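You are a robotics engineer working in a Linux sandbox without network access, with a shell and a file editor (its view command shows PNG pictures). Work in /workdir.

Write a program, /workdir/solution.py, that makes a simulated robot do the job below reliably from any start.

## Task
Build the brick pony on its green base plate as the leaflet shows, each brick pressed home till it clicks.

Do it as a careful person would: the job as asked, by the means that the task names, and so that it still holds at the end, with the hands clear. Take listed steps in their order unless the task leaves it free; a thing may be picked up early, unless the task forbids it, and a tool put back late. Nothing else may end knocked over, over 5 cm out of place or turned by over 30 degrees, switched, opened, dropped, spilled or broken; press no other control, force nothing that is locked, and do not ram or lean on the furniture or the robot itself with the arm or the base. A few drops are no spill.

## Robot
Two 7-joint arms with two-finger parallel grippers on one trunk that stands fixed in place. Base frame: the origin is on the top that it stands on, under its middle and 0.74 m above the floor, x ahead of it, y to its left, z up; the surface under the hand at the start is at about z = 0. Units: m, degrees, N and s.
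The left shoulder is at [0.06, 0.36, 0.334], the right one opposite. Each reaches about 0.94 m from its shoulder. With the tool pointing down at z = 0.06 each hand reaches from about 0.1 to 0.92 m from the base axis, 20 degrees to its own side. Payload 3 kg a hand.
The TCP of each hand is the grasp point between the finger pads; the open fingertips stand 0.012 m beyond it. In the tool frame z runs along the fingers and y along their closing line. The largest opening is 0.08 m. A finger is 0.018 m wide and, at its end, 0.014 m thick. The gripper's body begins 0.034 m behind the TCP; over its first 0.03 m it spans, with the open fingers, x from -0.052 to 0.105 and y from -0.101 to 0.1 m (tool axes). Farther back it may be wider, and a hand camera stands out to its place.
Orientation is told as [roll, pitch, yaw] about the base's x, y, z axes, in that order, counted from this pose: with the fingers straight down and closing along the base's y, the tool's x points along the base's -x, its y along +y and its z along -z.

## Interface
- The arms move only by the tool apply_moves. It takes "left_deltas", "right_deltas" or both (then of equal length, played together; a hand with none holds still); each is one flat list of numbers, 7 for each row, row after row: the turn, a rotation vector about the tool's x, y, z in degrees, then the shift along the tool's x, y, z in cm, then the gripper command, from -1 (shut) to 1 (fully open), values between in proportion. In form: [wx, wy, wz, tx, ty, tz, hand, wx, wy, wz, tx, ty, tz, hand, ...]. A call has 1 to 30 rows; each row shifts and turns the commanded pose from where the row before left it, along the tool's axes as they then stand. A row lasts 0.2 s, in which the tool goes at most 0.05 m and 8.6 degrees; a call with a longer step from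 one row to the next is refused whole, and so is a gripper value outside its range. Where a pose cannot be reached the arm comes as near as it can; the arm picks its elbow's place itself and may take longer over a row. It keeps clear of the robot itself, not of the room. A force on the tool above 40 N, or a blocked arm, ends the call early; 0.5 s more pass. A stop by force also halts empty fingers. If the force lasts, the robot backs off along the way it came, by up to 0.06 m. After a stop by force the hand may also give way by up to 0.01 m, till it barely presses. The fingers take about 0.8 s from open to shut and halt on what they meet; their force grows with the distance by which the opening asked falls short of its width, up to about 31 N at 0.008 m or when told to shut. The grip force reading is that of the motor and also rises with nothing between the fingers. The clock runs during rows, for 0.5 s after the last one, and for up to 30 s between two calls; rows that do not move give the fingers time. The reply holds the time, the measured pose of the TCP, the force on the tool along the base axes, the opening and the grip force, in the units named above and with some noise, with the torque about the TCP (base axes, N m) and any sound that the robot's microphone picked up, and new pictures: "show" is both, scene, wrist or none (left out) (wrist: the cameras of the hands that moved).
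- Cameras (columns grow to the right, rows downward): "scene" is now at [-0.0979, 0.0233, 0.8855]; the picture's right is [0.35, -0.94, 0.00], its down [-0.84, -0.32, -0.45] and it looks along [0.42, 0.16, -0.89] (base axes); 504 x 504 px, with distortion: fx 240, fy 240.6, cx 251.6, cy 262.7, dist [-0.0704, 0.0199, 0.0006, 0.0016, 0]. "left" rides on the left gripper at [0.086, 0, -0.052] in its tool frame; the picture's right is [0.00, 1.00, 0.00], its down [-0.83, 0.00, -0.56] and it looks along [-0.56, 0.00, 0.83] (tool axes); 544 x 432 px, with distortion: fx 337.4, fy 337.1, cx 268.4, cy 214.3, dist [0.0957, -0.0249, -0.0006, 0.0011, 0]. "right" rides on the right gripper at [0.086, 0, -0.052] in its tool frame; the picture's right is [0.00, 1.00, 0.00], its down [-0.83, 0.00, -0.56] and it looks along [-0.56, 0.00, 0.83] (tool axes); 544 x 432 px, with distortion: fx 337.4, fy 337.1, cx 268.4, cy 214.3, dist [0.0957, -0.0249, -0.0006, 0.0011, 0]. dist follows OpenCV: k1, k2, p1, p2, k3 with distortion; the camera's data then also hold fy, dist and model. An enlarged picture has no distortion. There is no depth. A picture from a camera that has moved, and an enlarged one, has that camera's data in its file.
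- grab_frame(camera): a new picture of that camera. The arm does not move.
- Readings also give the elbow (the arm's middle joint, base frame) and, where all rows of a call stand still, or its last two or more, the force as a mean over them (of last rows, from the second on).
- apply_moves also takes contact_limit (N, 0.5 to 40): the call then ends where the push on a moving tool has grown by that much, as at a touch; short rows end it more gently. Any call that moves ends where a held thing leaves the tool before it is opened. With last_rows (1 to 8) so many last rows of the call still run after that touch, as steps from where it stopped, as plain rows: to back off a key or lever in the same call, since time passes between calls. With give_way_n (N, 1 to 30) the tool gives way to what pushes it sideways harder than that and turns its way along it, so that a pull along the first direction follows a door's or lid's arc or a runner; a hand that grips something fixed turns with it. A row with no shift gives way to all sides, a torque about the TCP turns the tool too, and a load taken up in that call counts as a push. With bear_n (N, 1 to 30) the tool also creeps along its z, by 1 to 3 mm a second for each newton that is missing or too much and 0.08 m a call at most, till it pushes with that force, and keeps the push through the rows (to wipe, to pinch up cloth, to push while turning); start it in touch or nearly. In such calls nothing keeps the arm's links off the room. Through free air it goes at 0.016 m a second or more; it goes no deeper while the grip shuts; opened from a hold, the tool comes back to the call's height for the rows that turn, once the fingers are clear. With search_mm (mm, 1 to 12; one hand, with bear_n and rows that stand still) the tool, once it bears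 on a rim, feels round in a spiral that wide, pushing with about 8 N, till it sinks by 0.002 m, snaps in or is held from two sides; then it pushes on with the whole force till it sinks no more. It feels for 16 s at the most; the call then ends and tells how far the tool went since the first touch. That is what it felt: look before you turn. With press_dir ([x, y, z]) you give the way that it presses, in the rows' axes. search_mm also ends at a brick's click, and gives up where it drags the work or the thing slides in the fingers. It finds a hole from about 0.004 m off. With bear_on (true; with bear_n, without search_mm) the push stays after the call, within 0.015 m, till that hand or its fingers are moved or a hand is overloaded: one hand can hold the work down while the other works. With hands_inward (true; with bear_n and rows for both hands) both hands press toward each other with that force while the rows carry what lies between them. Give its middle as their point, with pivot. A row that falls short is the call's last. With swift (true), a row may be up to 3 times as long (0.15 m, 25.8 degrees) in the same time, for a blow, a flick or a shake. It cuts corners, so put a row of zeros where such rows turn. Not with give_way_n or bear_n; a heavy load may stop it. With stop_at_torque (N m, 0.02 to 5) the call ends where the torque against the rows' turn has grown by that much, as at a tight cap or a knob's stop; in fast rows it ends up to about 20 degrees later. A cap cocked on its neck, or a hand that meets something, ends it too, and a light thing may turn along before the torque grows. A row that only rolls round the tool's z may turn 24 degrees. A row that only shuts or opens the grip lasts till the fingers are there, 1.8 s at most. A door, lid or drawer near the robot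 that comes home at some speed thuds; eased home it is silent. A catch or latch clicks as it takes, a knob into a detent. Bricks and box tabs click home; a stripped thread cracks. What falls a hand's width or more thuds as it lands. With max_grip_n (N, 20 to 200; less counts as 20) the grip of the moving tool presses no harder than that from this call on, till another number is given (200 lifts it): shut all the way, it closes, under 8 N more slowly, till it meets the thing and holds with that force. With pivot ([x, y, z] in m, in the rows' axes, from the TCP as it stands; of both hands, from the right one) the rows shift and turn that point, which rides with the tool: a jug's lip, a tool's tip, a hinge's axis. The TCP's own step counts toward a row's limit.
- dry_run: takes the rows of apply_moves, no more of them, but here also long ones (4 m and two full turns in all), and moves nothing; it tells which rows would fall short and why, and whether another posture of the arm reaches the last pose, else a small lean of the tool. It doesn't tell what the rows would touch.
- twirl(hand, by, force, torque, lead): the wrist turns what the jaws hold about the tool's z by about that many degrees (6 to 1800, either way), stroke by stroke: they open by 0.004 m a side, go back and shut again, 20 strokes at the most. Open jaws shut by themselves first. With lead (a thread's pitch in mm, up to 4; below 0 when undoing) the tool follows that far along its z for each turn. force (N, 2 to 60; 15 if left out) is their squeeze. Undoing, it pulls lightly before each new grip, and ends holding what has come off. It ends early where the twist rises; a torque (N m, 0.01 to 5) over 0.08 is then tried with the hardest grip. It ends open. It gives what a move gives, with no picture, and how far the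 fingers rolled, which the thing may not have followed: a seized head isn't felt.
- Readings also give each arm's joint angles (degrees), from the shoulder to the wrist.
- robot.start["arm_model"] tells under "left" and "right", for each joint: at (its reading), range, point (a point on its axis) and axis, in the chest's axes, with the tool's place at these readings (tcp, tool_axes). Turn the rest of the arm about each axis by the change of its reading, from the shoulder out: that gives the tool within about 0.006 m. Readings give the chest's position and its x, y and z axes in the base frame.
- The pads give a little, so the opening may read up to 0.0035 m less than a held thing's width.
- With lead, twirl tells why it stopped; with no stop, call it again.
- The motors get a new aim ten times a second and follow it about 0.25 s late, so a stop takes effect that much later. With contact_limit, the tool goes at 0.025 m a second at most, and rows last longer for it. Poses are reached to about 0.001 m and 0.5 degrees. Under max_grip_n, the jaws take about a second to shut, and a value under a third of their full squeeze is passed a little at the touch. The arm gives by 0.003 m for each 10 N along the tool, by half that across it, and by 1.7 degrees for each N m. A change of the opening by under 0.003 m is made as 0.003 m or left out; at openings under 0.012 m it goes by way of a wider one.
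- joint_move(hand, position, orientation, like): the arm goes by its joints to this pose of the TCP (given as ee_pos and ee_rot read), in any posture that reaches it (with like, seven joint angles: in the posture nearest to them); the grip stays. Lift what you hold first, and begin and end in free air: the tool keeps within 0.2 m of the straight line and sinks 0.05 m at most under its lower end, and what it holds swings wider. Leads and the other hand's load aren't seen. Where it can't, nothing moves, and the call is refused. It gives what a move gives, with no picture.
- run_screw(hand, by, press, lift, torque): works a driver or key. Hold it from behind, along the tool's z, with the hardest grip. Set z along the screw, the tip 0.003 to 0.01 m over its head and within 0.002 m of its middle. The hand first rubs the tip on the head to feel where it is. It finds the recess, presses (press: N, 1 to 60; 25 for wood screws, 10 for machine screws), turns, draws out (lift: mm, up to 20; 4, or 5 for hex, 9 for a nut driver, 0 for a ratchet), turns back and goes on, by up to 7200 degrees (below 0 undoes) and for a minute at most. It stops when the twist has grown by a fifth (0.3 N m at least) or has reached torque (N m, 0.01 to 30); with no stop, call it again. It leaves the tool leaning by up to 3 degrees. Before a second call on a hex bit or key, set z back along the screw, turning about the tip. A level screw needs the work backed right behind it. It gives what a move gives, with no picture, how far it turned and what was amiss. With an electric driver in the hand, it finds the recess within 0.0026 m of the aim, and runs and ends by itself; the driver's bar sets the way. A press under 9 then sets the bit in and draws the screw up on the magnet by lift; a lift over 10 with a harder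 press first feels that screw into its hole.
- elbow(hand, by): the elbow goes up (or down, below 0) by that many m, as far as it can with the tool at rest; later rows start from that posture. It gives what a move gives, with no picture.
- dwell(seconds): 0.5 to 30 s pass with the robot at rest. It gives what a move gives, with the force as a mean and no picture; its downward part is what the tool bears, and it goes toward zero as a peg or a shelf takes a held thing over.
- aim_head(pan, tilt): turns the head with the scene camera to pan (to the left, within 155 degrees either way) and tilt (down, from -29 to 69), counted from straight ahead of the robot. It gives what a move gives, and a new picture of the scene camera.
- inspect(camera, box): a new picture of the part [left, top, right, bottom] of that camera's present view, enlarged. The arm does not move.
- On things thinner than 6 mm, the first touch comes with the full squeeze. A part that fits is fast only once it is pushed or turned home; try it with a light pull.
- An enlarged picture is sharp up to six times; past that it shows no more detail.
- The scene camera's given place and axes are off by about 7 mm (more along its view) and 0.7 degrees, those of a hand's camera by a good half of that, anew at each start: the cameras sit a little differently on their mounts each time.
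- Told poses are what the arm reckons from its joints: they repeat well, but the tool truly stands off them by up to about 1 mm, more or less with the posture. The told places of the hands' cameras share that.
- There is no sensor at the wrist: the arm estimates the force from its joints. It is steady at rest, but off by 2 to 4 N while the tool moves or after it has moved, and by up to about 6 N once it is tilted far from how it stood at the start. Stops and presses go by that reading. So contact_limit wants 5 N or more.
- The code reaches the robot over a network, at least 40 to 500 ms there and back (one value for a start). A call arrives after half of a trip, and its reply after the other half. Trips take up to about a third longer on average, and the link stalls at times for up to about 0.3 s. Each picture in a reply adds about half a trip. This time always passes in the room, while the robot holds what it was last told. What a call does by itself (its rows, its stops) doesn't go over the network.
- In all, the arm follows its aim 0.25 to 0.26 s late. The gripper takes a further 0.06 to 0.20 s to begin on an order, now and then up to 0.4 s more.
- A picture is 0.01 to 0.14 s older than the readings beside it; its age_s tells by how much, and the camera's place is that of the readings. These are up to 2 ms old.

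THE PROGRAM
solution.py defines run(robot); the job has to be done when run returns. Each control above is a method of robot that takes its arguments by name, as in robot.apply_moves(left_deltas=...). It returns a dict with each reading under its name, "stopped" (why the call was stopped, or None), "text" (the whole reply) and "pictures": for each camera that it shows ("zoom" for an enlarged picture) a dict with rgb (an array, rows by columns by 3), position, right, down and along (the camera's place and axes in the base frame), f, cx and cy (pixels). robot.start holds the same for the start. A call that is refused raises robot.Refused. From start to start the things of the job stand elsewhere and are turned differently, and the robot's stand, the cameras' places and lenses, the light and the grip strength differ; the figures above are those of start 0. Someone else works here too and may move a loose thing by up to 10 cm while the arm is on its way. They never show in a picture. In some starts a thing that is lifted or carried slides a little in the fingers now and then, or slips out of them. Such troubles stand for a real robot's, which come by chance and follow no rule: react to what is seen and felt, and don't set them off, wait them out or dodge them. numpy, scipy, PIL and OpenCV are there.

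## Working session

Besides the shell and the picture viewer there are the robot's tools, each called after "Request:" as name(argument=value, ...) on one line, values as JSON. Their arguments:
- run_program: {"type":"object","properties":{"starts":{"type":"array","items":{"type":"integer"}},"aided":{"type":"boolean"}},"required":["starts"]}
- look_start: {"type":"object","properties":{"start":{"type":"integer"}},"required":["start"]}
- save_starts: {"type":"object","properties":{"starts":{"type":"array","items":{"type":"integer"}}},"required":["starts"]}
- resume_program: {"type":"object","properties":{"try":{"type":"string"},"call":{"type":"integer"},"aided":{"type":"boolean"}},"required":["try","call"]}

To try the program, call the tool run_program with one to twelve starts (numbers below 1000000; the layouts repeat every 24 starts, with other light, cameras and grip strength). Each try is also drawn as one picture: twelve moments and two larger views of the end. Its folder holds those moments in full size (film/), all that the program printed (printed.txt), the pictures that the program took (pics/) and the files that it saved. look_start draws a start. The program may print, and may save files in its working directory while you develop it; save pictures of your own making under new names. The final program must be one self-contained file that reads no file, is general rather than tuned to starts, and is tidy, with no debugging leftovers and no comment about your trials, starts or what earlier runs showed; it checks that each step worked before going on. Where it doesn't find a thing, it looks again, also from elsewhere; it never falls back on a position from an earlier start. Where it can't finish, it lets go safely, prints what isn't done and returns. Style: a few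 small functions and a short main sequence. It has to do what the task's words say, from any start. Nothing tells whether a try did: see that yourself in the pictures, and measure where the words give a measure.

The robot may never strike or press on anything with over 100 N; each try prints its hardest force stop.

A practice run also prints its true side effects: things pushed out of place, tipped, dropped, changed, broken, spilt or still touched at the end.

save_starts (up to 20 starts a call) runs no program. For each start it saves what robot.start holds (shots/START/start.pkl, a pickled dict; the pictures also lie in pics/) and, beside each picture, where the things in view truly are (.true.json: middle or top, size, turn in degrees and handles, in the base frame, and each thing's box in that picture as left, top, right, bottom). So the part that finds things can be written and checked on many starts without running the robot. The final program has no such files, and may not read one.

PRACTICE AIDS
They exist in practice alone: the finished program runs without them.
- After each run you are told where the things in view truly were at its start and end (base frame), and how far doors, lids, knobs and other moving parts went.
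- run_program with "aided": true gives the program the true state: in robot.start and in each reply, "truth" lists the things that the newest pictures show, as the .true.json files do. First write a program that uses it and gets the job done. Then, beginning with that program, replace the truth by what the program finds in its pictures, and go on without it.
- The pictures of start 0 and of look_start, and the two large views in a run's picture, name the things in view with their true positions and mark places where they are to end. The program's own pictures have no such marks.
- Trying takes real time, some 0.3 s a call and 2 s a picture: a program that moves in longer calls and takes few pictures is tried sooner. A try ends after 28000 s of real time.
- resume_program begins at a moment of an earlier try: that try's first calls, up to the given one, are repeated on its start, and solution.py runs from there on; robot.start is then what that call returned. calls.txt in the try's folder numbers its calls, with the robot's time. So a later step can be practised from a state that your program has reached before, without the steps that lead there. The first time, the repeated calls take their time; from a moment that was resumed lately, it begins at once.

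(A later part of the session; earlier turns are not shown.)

```bash
cd /workdir && sed -n 1410,1773p solution.py
```

```text
def workable(bench, plate):
    """For each arm and each step still to do, whether that arm can press the piece home with the plate there."""
    puts = [plate @ step.slot @ holds(step) for step in STEPS[len(bench.done):]]
    firsts = np.cumsum([0] + [len(each) for each in puts[:-1]])
    return np.array([np.maximum.reduceat(bench.reach(arm, np.concatenate(puts), back=(0.035, 0))[0], firsts) > 0.005
                     for arm in bench.arms])


def pushes(bench):
    """The ways in which shut fingers can press on the bare plate, each as (cost, arm, pose)."""
    spots = ((0, 0), (-0.03, 0), (0.03, 0), (0, -0.04), (0, 0.04), (-0.072, -0.032), (0.072, 0.032))
    ways = list(itertools.product((0, 15, 28, 38, 46), range(0, 360, 15), spots))
    hands = np.array([bench.plate @ pose((*spot, FLAT + STUD_H + lowest(lean) + 0.002), yaw, lean) for lean, yaw, spot in ways])
    pony = bench.things()[len(bench.loose) + 1:]
    return [(lean / 15 + 30 * norm(spot) + penalty(bench, arm, hand) - 400 * min(slack, 0.01), arm, hand) for arm in bench.arms
            for (lean, _, spot), hand, slack in zip(ways, hands, bench.reach(arm, hands, pony, 0)[0]) if slack > 0.003]


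def slides(bench, ways, shift, things):
    """Of these pushes, those that can go on sideways by that much, each with its posture."""
    for arm, some in itertools.groupby(ways, key=lambda way: way[1]):
        costs, _, hands = map(np.array, zip(*some))
        slack, joints = bench.reach(arm, hands, things, 0)
        for part in (0.2, 0.4, 0.6, 0.8, 1):
            good = slack > 0.003
            if good.any():
                there, posture = bench.reach(arm, pose(part * shift) @ hands[good], things, 0)
                slack[good] = np.where(abs(posture - joints[good])[:, 6] < 2, np.minimum(slack[good], there), -1)
        for i in np.flatnonzero(slack > 0.003):
            yield costs[i] - 200 * min(slack[i], 0.015), arm, hands[i], joints[i]


def touch_down(arm, hand):
    """Go to that pose, then down, a millimetre at a time, till the fingers touch something."""
    arm.move(hand, contact_limit=8)
    at_rest = arm.force[2]
    for _ in range(10):
        arm.shift(np.array([0, 0, -0.001]))
        if arm.force[2] > at_rest + 3.5:
            return
    raise Trouble("the fingers found nothing to press on")


def bear(arm, rows, force, **options):
    """Follow these rows while pushing straight down with that force."""
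    return arm.send(rows, bear_n=force, press_dir=(-arm.pose[2, :3] * TO_TOOL).tolist(), **options)


def slide_plate(bench, arm, hand, joints, shift):
    bench.failed.append((arm, hand))
    arm.opening = 0
    bench.travel(arm, backed(hand), joints)
    sight_plate(bench, arm.look())
    touch_down(arm, hand)
    bear(arm, [STILL] * 5, 10)
    start, bench.plate_known = arm.pose, False
    bear(arm, arm.rows([pose(shift) @ start], 0.01), 10)
    bench.plate = pose((arm.pose - start)[:3, 3] * [1, 1, 0]) @ bench.plate
    arm.shift(np.array([0, 0, 0.02]))
    find_plate(bench, hand[:3, 3], bench.arms)


def lanes(bench, shut_in):
    """The lanes along which the plate can go to an open place, well away from these pieces: shift, room taken, pieces in it."""
    for x, y in itertools.product(np.arange(0.2, 0.43, 0.03), np.arange(-0.24, 0.25, 0.03)):
        shift = np.r_[x, y, 0] - bench.plate[:3, 3]
        path = np.array([pose(part * shift) @ bench.plate for part in np.linspace(0, 1, 16)])
        gaps = room(placed(path, corners("base", np.eye(4))), FIXTURES + bench.upright + [solid(p.shape, p.pose) for p in shut_in])
        if gaps.min() > min(0.01, gaps[0] - 0.002) and all(norm((piece.pose - path[-1])[:3, 3]) > 0.21 for piece in shut_in):
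            lane = [solid("base", T) for T in path[1:]]
            yield shift, lane, [piece for piece in bench.loose
                                if piece not in shut_in and room(corners(piece.shape, piece.pose)[None], lane)[0] < 0.012]


def move_plate(bench, shut_in=()):
    """Clear a lane, and once it is clear, slide the plate along it to where the arms can work on it."""
    ways = pushes(bench)
    for shift, lane, blocking in sorted(lanes(bench, shut_in), key=lambda each: len(each[2]) + 10 * norm(each[0])):
        if workable(bench, pose(shift) @ bench.plate).all(1).sum() >= (1 if shut_in else 2):
            staying = [solid(piece.shape, piece.pose) for piece in bench.loose if piece not in blocking]
            some = list(slides(bench, ways, shift, staying))
            if some and blocking:
                return relay(bench, blocking, lane)
            if some:
                return slide_plate(bench, *min(some, key=lambda way: way[0])[1:], shift)
    raise Trouble("the plate cannot be moved to a better place")


def place_plate(bench):
    """Move the plate if it lies where some piece cannot be pressed home. True once it lies well."""
    return workable(bench, bench.plate).any(0).all() or move_plate(bench)


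def clear_round_plate(bench):
    """Move a piece that the growing pony would shut in. True once there is none."""
    for piece in bench.loose:
        before = max((i for i, step in enumerate(STEPS) if kind(step) == kind(piece)), default=0)
        if before and norm((piece.pose - bench.plate)[:3, 3]) < 0.2:
            later = bench.things(piece, STEPS[:before])
            if not direct_takes(bench, STEPS[before], piece, later) and not loose_takes(bench, piece, later):
                if loose_takes(bench, piece, bench.things(piece)):
                    return relay(bench, [piece])
    return True


# ---------------------------------------------------------------- building

IN_HAND = np.array([1, 1, 1, 0.005, 0.005, 0.03])
SWUNG = np.array([1, 1, 1, 0.005, 0.1, 0.03])
ON_PONY = np.array([1, 1, 1e-4, 0.002, 0.002, 0.003])
# Where to aim, in turn, from the measured seat (hand axes). Blur makes a held piece look a little too near to the camera.
AIMS = 0.0003 * np.array([(1, 0, 0), (1, 0, 0), (3, 0, 0), (-1, 0, 0), (1, 2, 0), (1, -2, 0), (4, 0, 0), (-2, 0, 0)])
# A piece that stops higher than this over its seat rides on top of the studs.
RIDING = 0.00355


def sight_held(bench, arm, view):
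    """Measure the held piece, which may have slid or swung in the fingers."""
    model, turns, pony = MODELS[arm.load.shape], (0,) if arm.load.shape == "peg" else range(-4, 5, 2), bench.things()[-3:]
    slid, swung = ([arm.pose @ pose((0, 0, -0.002 * down), 0, swing) @ arm.load.pose
                    for swing in swings for down in (0, 1, -1, 2, 3, 4)] for swings in ((0,), (5, -5, 12, -12)))
    T, shown = track(view, model, slid, 0.003, turns, IN_HAND, pony)
    if shown < 0.66:
        slack = SWUNG if abs(arm.load.pose[0, 0]) > 0.7 else SWUNG[[0, 1, 2, 4, 3, 5]]
        other, better = track(view, model, swung, 0.004, turns, slack, pony)
        T, shown = (other, better) if better > shown + 0.1 else (T, shown)
    if shown < (0.4 if arm.load.shape == "peg" else 0.5):
        raise Trouble("the piece has slid too far in the fingers")
    arm.load.pose = inv(arm.pose) @ T


def has_slid(bench, arm, view):
    T = arm.pose @ arm.load.pose
    return (support(view, visible(view, MODELS[arm.load.shape], T, bench.things()[-3:]), T) - 0.35).sum() < 0


def sight_seat(bench, arm, view, step, lifts=(0,)):
    """The pose that the held piece is to take, from the bricks round its place."""
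    held = MODELS[arm.load.shape].solids @ inv(arm.pose @ arm.load.pose)
    plate, near = sight_plate(bench, view, lifts, held), moved(bench.pony(), inv(step.slot))
    seat, close = track(view, part_of(near, norm(near.points, axis=1) < 0.045), [plate @ step.slot], 0.003, (0,), ON_PONY, held)
    bench.plate = level(plate)
    return seat if close > 0.5 else plate @ step.slot


def line_up(arm, goal):
    """Bring the held piece as near to a pose as the arm's finest steps allow."""
    for tries_left in (3, 2, 1, 0):
        piece = arm.pose @ arm.load.pose
        miss, turn = (goal - piece)[:3, 3], yaw_of(inv(piece) @ goal) * (arm.load.shape != "peg")
        if not tries_left or abs(miss).max() < 0.0006 and abs(turn) < 0.35:
            return
        arm.shift(miss.round(3), round(2 * turn) / 2)


def press(bench, arm, seat, limit, share=1):
    """Set the held piece on its studs and push, easing off sideways, till it clicks. Gives how high it then stands.
    The push ends at the limit, or at that share of it while the piece rides on top of the studs."""
    line_up(arm, raised(seat, STUD_H + 0.002))
    push, at_rest = np.array([0, 0, -0.004]), arm.force
    for _ in range(16):
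        stopped = arm.shift(push.round(3))["stopped"]
        height, force = (inv(seat) @ arm.pose @ arm.load.pose)[2, 3], arm.force - at_rest
        allowed = share * limit if height > RIDING else limit + 4 * (height < 0.0018)
        spare = min(allowed - force[2], 34 - arm.force[2])
        if stopped or spare < 0 or height < -0.003 or bench.unclicked() < 0 and height < 0.0015:
            break
        askew = force[2] > 6 and norm(force[:2]) > 2.7
        push = 0.001 * np.r_[force[:2] / norm(force[:2]) if askew else (0, 0), -2 if spare > 8 else -1]
    return height


def ease(arm):
    """Take the push off, as far as the arm has given under it."""
    arm.shift(np.array([0, 0, max(0, arm.force[2] - 3) * 0.0003]))


def aside(step):
    """A small shift of a step's piece, away from the piece before it."""
    towards = inv(step.slot) @ STEPS[STEPS.index(step) - 1].slot
    return pose(-0.002 * np.sign(towards[:3, 3].round(3)) * [1, 1, 0] * (abs(towards[2, 3]) < 0.001))


def lift_off(bench, arm, step, seat, height):
    """Raise a piece that has stopped at that height without a click. Gives a new view and the seat as it shows there,
    or no seat if the piece sticks to the pony."""
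    ease(arm)
    if abs(height - STUD_H) < (0.0018 if step.shape == "peg" else 0.0012):
        sight = (arm.camera - arm.load.pose)[:3, 3]
        arm.load.pose = pose(sight * (STUD_H - height) / sight[2]) @ arm.load.pose
    arm.move(raised(seat, STUD_H + 0.003) @ inv(arm.load.pose))
    view = arm.look()
    try:
        seen = sight_seat(bench, arm, view, step, (0, 0.003, 0.006))
    except Trouble:
        if height > RIDING:
            raise
        return view, None
    rise = seen[2, 3] - seat[2, 3]
    return view, raised(seen, -rise) if rise < 0.002 else None


def seat_piece(bench, arm, step):
    """Try round the step's place, a little harder each time, till the held piece has clicked or sticks there."""
    view, clicks = arm.look(), bench.sounds["click"]
    seat = sight_seat(bench, arm, view, step)
    for attempt, aim in enumerate(AIMS):
        if has_slid(bench, arm, view):
            sight_held(bench, arm, view)
        height = press(bench, arm, pose(arm.pose[:3, :3] @ aim) @ seat, step.force * 1.04 ** attempt, min(1, 0.45 + 0.15 * attempt))
        if height < 0.0015 and bench.sounds["click"] > clicks:
            return
        view, seen = lift_off(bench, arm, step, seat, height)
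        if seen is None:
            return press(bench, arm, seat, step.force + 8)
        if bench.unclicked() > bench.silent:
            raise Trouble("a joint has popped")
        seat = seen
    raise Trouble("the piece did not click")


def mount(bench, arm, step):
    """Bring the held piece over its place, measure both, press it home and let go."""
    bench.failed.append((arm, bench.plate @ step.slot @ inv(arm.load.pose)))
    bench.travel(arm, raised(bench.plate @ step.slot @ aside(step), 0.032) @ inv(arm.load.pose))
    view = arm.look()
    sight_held(bench, arm, view)
    seat = sight_seat(bench, arm, view, step)
    arm.move(*(raised(seat @ aside(step), height) @ inv(arm.load.pose) for height in (0.028, STUD_H + 0.003)), contact_limit=10)
    seat_piece(bench, arm, step)
    bench.failed.pop()
    bench.done.append(step)
    arm.load = None
    ease(arm)
    arm.grip(arm.gap + 0.01)
    arm.move(raised(arm.pose, 0.04), stride=0.02)


def build(bench, step):
    """Fetch a step's piece and press it home, or bring it nearer for another grip. True once it is on and all is tight."""
    mend(bench)
    if step in bench.done:
        return True
    pieces = [piece for piece in bench.loose if kind(piece) == kind(step)]
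    if not pieces:
        raise Trouble(f"no {step.colour} {step.shape} is to be seen")
    note_leaflet(bench, scene_picture(bench), bench.leaflet)
    pieces = sorted(pieces, key=lambda piece: piece.score)[surplus(bench)[kind(step)]:]
    pieces = [piece for piece in pieces if piece.score > 0.4 * pieces[-1].score]
    takes = [take for piece in pieces for take in direct_takes(bench, step, piece, bench.things(piece))]
    if not takes:
        return relay(bench, pieces)
    take = best(takes)
    pick(bench, take)
    mount(bench, take.arm, step)


def press_again(bench, step):
    """Press with shut fingers on whatever stands over a step's piece, giving way sideways, till something clicks."""
    spot, turns = step.slot @ pose((step.hold, 0, 0)), list(itertools.product(range(0, 360, 30), (0, -12, 12, -24, 24, 38)))
    points = apply(inv(spot), bench.pony().points)
    top = points[(abs(points[:, :2]) < (0.007, 0.014)).all(1), 2].max() + 0.005
    hands = np.array([bench.plate @ spot @ pose((0, 0, top + lowest(lean)), yaw, lean) for yaw, lean in turns])
    spare = room(placed(hands, HAND), bench.things())
    costs = [abs(lean) / 12 + (yaw % 180 > 0) for yaw, lean in turns] - 300 * np.minimum(spare, 0.016)
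    ways = [(costs[i] + 2 * arm.parked + penalty(bench, arm, hands[i]) - 1000 * min(slack, 0.004), arm, hands[i], joints)
            for arm in bench.arms for i, (slack, joints) in enumerate(zip(*bench.reach(arm, hands, bench.things(), 0, (0.03, 0))))
            if slack > 0 and spare[i] > 0.008]
    if ways:
        _, arm, hand, joints = min(ways, key=lambda way: way[0])
        arm.opening = 0
        bench.travel(arm, backed(hand, 0.03), joints)
        touch_down(arm, hand)
        for share in (0.5, 0.75, 1):
            stopped = bear(arm, [STILL] * 12, share * min(step.force, 26), give_way_n=1)["stopped"]
            if stopped or bench.unclicked() <= bench.silent:
                break
        arm.shift(np.array([0, 0, 0.015]))
        arm.move(raised(hand, 0.035))


def mend(bench):
    """If a joint has popped or not clicked, press on the pony till it does: on the nearer leg, the top pieces, the other leg."""
    top = [step for step in bench.done[::-1] if step.slot[2, 3] == bench.height()]
    legs = sorted(LEGS, key=lambda leg: norm((leg.slot - top[0].slot)[:2, 3])) if bench.height() > 2 * BRICK else []
    for step in legs[:1] + top + legs[1:]:
        if bench.unclicked() > bench.silent:
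            press_again(bench, step)
    bench.silent = max(0, bench.unclicked())


def check_pony(bench):
    if bench.unclicked() > 0:
        print("Perhaps not done: a joint was pressed again but was not heard to click")
    if not any(note_plate(bench, view) for view in itertools.islice(close_looks(bench, bench.plate[:3, 3], 0.26), 2)):
        print("Not done: the pony does not look as the leaflet shows it")
    return True


def back_off(bench):
    """Take the working hand clear and put down what it still holds. Gives where it was."""
    arm = min(bench.arms, key=lambda arm: arm.parked)
    near = arm.pose[:3, 3]
    arm.send([STILL] * 3)
    if not arm.load:
        arm.grip(arm.gap + 0.012)
    arm.send(arm.rows([backed(arm.pose, 0.04 * (near[2] < 0.22))], 0.02) + [STILL])
    if arm.load and not bench.plate_known:
        find_plate(bench, near, [arm])
    if arm.load:
        set_down(bench, arm)
    return near


def recover(bench):
    """Back off and find what has gone missing: near the hand, on the plate, or anywhere on the table."""
    near = back_off(bench) * [1, 1, 0]
    if bench.plate is not None:
        find_strays(bench, near)
        find_plate(bench, near, bench.arms)
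        try:
            fish_out(bench, near if len(bench.doubted) > 1 else bench.plate[:3, 3])
        except Trouble:
            back_off(bench)
        find_pieces(bench, far_looks(bench, near, bench.arms))
        fish_out(bench, near)


def persist(bench, job, *arguments):
    """Go on with a job till it is done, recovering from what goes wrong on the way."""
    trouble, troubles = None, 0
    for _ in range(30):
        try:
            if trouble:
                recover(bench)
            if job(bench, *arguments):
                return
            trouble = None
        except (Trouble, bench.robot.Refused) as error:
            trouble, troubles = error, troubles + (2 if missing(bench) else 1)
            if troubles >= 18:
                raise
    raise Trouble("the pieces could not be brought into a good position")


def run(robot):
    bench = Bench(robot)
    try:
        persist(bench, survey)
        persist(bench, place_plate)
        persist(bench, clear_round_plate)
        for step in STEPS:
            persist(bench, build, step)
        persist(bench, check_pony)
    except (Trouble, robot.Refused) as trouble:
        print(f"Not done: the last {len(STEPS) - len(bench.done)} pieces, because {trouble}")
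    for arm in bench.arms:
        with contextlib.suppress(Trouble, robot.Refused):
            if arm.load:
                set_down(bench, arm)
            if not arm.parked:
                bench.park(arm)
```

```bash
cd /workdir && cat > t83.py <<'E'
import sys
rows=[l.split() for l in open(f'runs/{sys.argv[1]}/calls.txt')]
prev=0; out=''; k=0
for r in rows:
    t=float(r[1]); name=r[3]
    if name=='inspect':
        print(out); k+=1; out=f'[{k} call {r[0]} t={t}] '
    out+={'apply_moves':f'{t-prev:.1f}','dry_run':'d','grab_frame':f'P{r[0]}','inspect':'','elbow':'e','aim_head':'h'}[name]+(' '.join(r[4:]))+' '
    prev=t
print(out)
E
python t83.py 048_start155; echo; python t83.py 048_start154
```

```text
d 6.6 e d 6.8 1.8 e h 
[1 call 9 t=20.4]  d 4.2 P12 d 4.4 P15 d 4.2 P18 d 4.6 P21 d 4.4 P24 d 6.8 1.4 e d 4.2 P31 d 4.4 P34 d 4.1 P37 d 4.6 P40 d 4.2 P43 d 6.7 e P47 d 5.0 P50 d 4.2 P53 d 4.1 P56 d 4.4 P59 d 4.6 e d 6.8 2.6 P66 d 4.6 P69 d 4.2 P72 d 6.7 P75 d 5.7 d 7.4 6.9 2.0 e P83 3.5 1.1 1.2 1.2 1.8 4.0 1.2 d 6.8 6.8 1.3 P95 
[2 call 96 t=299.6]  d 5.4 P99 d 3.3 1.4 1.6 d 5.5 P106 2.7 P108 1.6 1.7 1.2 1.2 P113 1.7 1.8 1.2 1.1 1.2 1.2 P120 1.5 1.8 1.3 1.4 1.4 1.2 1.6 1.5 
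[3 call 129 t=352.6]  d 4.2 P132 d 3.3 1.7 1.5 d 4.2 P139 2.6 P141 1.7 1.2 1.7 1.4 1.4 1.2 1.4 1.2 1.8 1.5 
[4 call 152 t=387.9]  d 4.2 P155 d 3.3 1.8 1.6 d 4.4 P162 2.9 P164 1.8 1.2 1.1 1.8 1.4 1.4 1.3 1.4 1.2 1.2 1.4 
[5 call 176 t=424.3]  d 4.2 P179 1.6 1.2 1.4 d 4.3 e P186 d 5.0 P189 d 3.6 P192 
[6 call 193 t=459.0]  d 4.5 P196 d 3.2 1.2 1.6 d 3.4 P203 2.6 P205 1.7 1.8 1.4 1.4 1.1 1.4 1.2 1.6 1.6 
[7 call 215 t=495.2]  d 6.7 3.0 e d 6.8 5.4 e P224 d 3.3 1.2 1.5 d 4.2 P231 3.1 P233 1.9 1.8 1.4 1.4 1.3 1.2 1.6 1.4 
[8 call 242 t=549.1]  d 6.8 2.6 P246 d 3.3 1.4 1.5 d 6.1 e 3.6 1.2 1.6 
[9 call 257 t=588.0]  d 6.6 P260 d 3.2 1.4 1.5 d 4.2 P267 2.7 P269 1.8 1.8 1.2 1.2 1.2 P275 1.9 1.2 1.8 1.3 1.4 1.4 1.2 1.6 1.3 
[10 call 285 t=631.5]  d 6.8 3.7 e d 6.7 2.8 P293 d 3.3 1.3 1.6 d 6.5 P300 3.1 P302 1.9 1.7 1.4 1.4 1.4 1.3 1.4 1.2 1.6 1.4 
[11 call 313 t=687.1]  d 5.0 e P317 d 3.2 1.4 1.6 d 4.8 P324 2.9 P326 2.2 1.8 1.1 1.2 1.2 P332 2.7 1.4 1.3 1.9 1.2 1.2 1.5 
[12 call 340 t=729.3]  d 6.9 2.6 e d 7.1 6.3 e P349 d 3.3 1.4 1.5 d 5.8 P356 3.2 P358 2.3 1.8 1.4 1.3 1.4 1.2 1.6 1.4 
[13 call 367 t=785.9]  d 7.5 2.6 1.9 e d 6.8 2.3 P376 d 3.2 1.9 1.6 d 6.6 e 3.7 1.2 1.6 
[14 call 387 t=837.0]  d 4.4 P390 d 3.2 1.4 1.6 d 3.4 P397 3.1 P399 2.4 1.8 1.4 1.3 1.5 1.1 1.2 1.4 
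[15 call 408 t=873.3]  d 6.8 2.7 1.2 e d 6.8 3.2 P417 d 3.2 1.7 1.6 d 6.8 1.4 P425 3.5 P427 2.5 1.8 1.2 1.4 1.1 1.2 1.4 
[16 call 435 t=927.7]  d 6.8 2.7 e P440 d 3.3 1.3 1.6 d 5.5 3.8 1.2 1.6 
[17 call 450 t=962.3]  d 3.5 P453 d 3.2 1.7 1.6 d 4.1 P460 3.7 P462 2.7 1.8 1.3 1.4 1.2 1.2 1.7 1.2 1.2 1.4 
[18 call 473 t=998.2]  d 6.8 3.3 P477 d 3.2 1.4 1.5 d 5.4 3.6 1.1 1.6 
[19 call 487 t=1032.3]  d 6.8 1.0 P491 d 3.2 1.2 1.6 d 3.4 P498 3.5 P500 2.3 1.8 1.4 1.4 1.3 1.2 1.6 1.4 
[20 call 509 t=1068.3]  d 6.8 3.0 e d 6.8 6.8 2.2 1.2 P519 d 3.3 1.7 1.5 d 6.8 4.9 3.8 1.1 1.6 
[21 call 530 t=1135.1]  d 6.0 e P534 d 3.2 1.4 1.6 d 5.1 P541 3.7 P543 2.5 1.8 1.1 1.4 1.2 1.2 1.4 1.3 1.2 1.2 1.4 
[22 call 555 t=1176.0]  d 6.8 1.4 P559 d 3.3 1.7 1.6 d 1.3 1.4 1.2 1.5 d 4.2 P571 d 5.0 P574 d 4.2 P577 
[23 call 578 t=1224.6]  d 6.4 P581 d 3.3 1.2 1.5 d 5.2 P588 3.8 P590 3.4 1.4 1.2 1.4 1.2 1.1 1.6 
[24 call 598 t=1262.8]  d 6.7 4.2 d 6.7 3.0 P605 d 3.2 1.4 1.6 d 6.2 e 3.7 1.1 1.6 
[25 call 616 t=1309.7]  d 6.9 4.2 e P621 d 3.3 1.7 1.5 d 6.8 4.4 e P630 3.7 P632 2.7 1.8 1.3 1.2 1.4 1.2 1.1 1.6 
[26 call 641 t=1360.6]  d 6.1 P644 d 3.2 1.4 1.6 d 4.2 P651 3.4 P653 2.3 1.8 1.4 1.4 1.1 1.6 1.6 
[27 call 661 t=1394.5]  d 6.9 P664 d 3.2 1.7 1.6 d 4.4 P671 4.1 P673 3.0 1.8 1.4 1.3 1.2 1.4 1.2 1.5 1.4 
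[28 call 683 t=1433.7]  d 6.8 2.2 P687 d 3.2 1.4 1.5 d 5.0 P694 4.7 P696 3.4 1.2 1.1 1.2 1.2 1.2 1.1 1.6 
[29 call 705 t=1473.9]  d 6.8 3.0 e d 7.1 4.1 P713 d 3.1 1.2 1.6 d 4.1 P720 4.3 P722 3.3 1.8 1.2 1.1 1.2 1.3 1.1 1.2 1.4 d 5.0 P734 d 7.5 3.8 

d 6.4 e d 7.3 2.4 e h 
[1 call 9 t=20.1]  d 3.9 P12 d 4.2 P15 d 4.0 P18 d 4.7 P21 d 4.2 P24 d 6.6 1.1 1.0 d 4.0 P31 d 4.2 P34 d 4.0 P37 d 4.4 P40 d 4.2 P43 d 6.2 P46 d 6.0 d 6.6 6.6 6.2 0.9 e P55 3.1 1.0 0.9 1.0 1.6 3.0 0.9 d 6.6 6.6 1.2 P67 
[2 call 68 t=214.7]  d 4.0 P71 d 3.0 0.9 1.4 d 3.6 P78 2.2 P80 1.3 1.6 1.1 1.2 1.2 1.1 1.0 1.4 1.2 0.9 
[3 call 91 t=247.7]  d 7.3 5.8 e d 6.6 6.6 2.2 P100 d 3.0 1.5 1.4 d 6.1 e 3.5 1.0 1.3 
[4 call 111 t=305.4]  d 3.3 P114 d 3.0 1.2 1.4 d 4.0 P121 2.2 P123 1.3 1.0 1.6 1.2 1.1 1.3 1.0 1.4 1.3 
[5 call 133 t=333.3]  d 4.3 P136 d 3.0 1.0 1.4 d 3.6 P143 2.8 P145 1.5 1.5 1.2 1.1 1.2 1.0 1.0 1.3 
[6 call 154 t=360.5]  d 6.6 0.7 P158 d 3.0 1.7 1.4 d 5.9 P165 2.4 P167 1.5 1.5 1.2 1.2 0.9 1.2 1.0 1.0 1.1 
[7 call 177 t=394.3]  d 4.8 e P181 d 3.0 1.7 1.3 d 4.8 P188 2.6 P190 1.6 1.6 1.1 1.2 1.2 1.0 1.0 1.1 
[8 call 199 t=425.6]  d 6.6 2.4 e d 6.6 2.2 P207 d 3.1 1.1 1.4 d 6.5 2.4 e P216 2.6 P218 1.5 1.6 1.0 0.9 1.2 1.0 1.1 1.0 1.8 1.2 
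[9 call 229 t=476.9]  d 5.6 P232 d 3.1 1.2 1.4 d 4.4 P239 2.5 P241 1.8 1.6 1.1 1.2 1.1 1.2 1.2 1.2 1.1 1.0 1.4 1.2 1.0 
[10 call 255 t=512.5]  d 6.6 4.6 1.0 e d 6.6 5.6 e P265 d 3.1 1.4 1.4 d 6.0 P272 2.7 P274 1.7 1.6 1.3 1.1 1.2 1.0 1.4 1.3 
[11 call 283 t=569.0]  d 6.6 P286 d 3.0 1.6 1.4 d 5.3 P293 2.7 P295 2.0 1.6 1.3 1.2 1.2 1.1 1.0 1.4 1.1 
[12 call 305 t=603.2]  d 6.5 1.2 1.0 d 6.6 3.0 P313 d 3.0 1.0 1.4 d 5.6 e 3.5 1.2 1.4 
[13 call 324 t=645.3]  d 3.4 P327 d 3.1 1.4 1.4 d 3.4 e P335 2.9 P337 2.0 1.5 1.2 1.2 1.2 1.3 1.0 1.3 1.2 
[14 call 347 t=675.5]  d 6.0 P350 d 3.0 1.2 1.4 d 6.6 1.1 3.6 0.9 1.4 
[15 call 361 t=705.9]  d 3.2 P364 d 3.0 1.1 1.4 d 6.0 P371 3.3 P373 2.1 1.5 1.0 1.0 0.9 1.0 1.0 1.4 
[16 call 382 t=735.3]  d 6.6 4.8 e d 6.5 4.6 1.0 e P392 d 3.0 1.2 1.4 d 4.5 P399 3.2 P401 2.1 1.0 1.6 1.2 1.1 1.0 1.1 1.2 1.0 1.4 1.4 
[17 call 413 t=796.0]  d 6.6 1.6 P417 d 3.1 1.2 1.4 d 6.6 2.7 e 3.5 1.0 1.4 
[18 call 429 t=830.1]  d 4.2 P432 d 3.0 1.5 1.3 d 4.0 P439 2.9 P441 2.2 1.5 1.2 1.2 1.1 1.0 1.4 1.4 
[19 call 450 t=863.1]  d 6.6 0.7 e P455 d 3.0 1.2 1.4 d 5.7 3.5 1.0 1.3 
[20 call 465 t=893.1]  d 3.6 P468 d 3.0 1.7 1.3 d 4.3 P475 3.1 P477 2.5 1.0 1.6 1.1 1.2 1.2 0.9 1.2 1.4 
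[21 call 487 t=923.7]  d 6.6 3.6 e d 6.6 2.6 P495 d 3.0 1.2 1.3 d 6.5 2.4 e 3.6 0.9 1.4 
[22 call 507 t=969.8]  d 3.8 e P511 d 3.0 1.8 1.4 d 3.6 P518 3.2 P520 2.7 1.0 1.5 1.0 1.0 1.0 0.9 1.2 1.0 1.4 1.3 
[23 call 532 t=1002.9]  d 6.9 3.3 e d 6.6 6.5 0.8 P541 1.3 1.0 1.4 d 6.6 2.3 P548 d 4.8 P551 d 4.0 P554 
[24 call 555 t=1067.8]  d 7.0 1.0 P559 d 3.1 1.6 1.4 d 4.6 P566 3.8 P568 2.7 1.6 1.2 1.0 1.2 0.9 1.0 1.2 
[25 call 577 t=1102.3]  d 7.3 2.7 e d 6.7 5.5 e P586 d 3.0 1.7 1.4 d 5.8 P593 3.4 P595 2.4 0.9 1.0 1.6 1.0 1.0 1.1 1.0 1.4 1.2 
[26 call 606 t=1156.8]  d 6.6 2.1 e P611 d 3.0 1.2 1.4 d 4.4 3.6 0.9 1.4 
[27 call 621 t=1188.1]  d 3.2 P624 d 3.1 1.5 1.3 d 4.4 P631 3.4 P633 2.6 1.0 1.0 1.5 1.2 1.2 1.0 1.1 1.0 1.4 1.4 
[28 call 645 t=1220.7]  d 6.6 1.2 P649 d 3.0 1.0 1.3 d 4.4 P656 5.4 P658 3.1 0.9 1.0 1.6 1.0 0.9 P665 3.0 1.6 1.0 1.0 0.9 1.0 0.9 1.2 1.2 
[29 call 675 t=1269.0]  d 6.6 2.0 P679 d 3.1 1.1 1.4 d 5.0 P686 4.6 P688 3.1 1.6 1.0 0.9 P693 3.0 1.5 1.0 1.0 0.9 1.0 1.0 1.0 1.3 1.4 d 3.1 P706 d 7.4 4.5 e 
```

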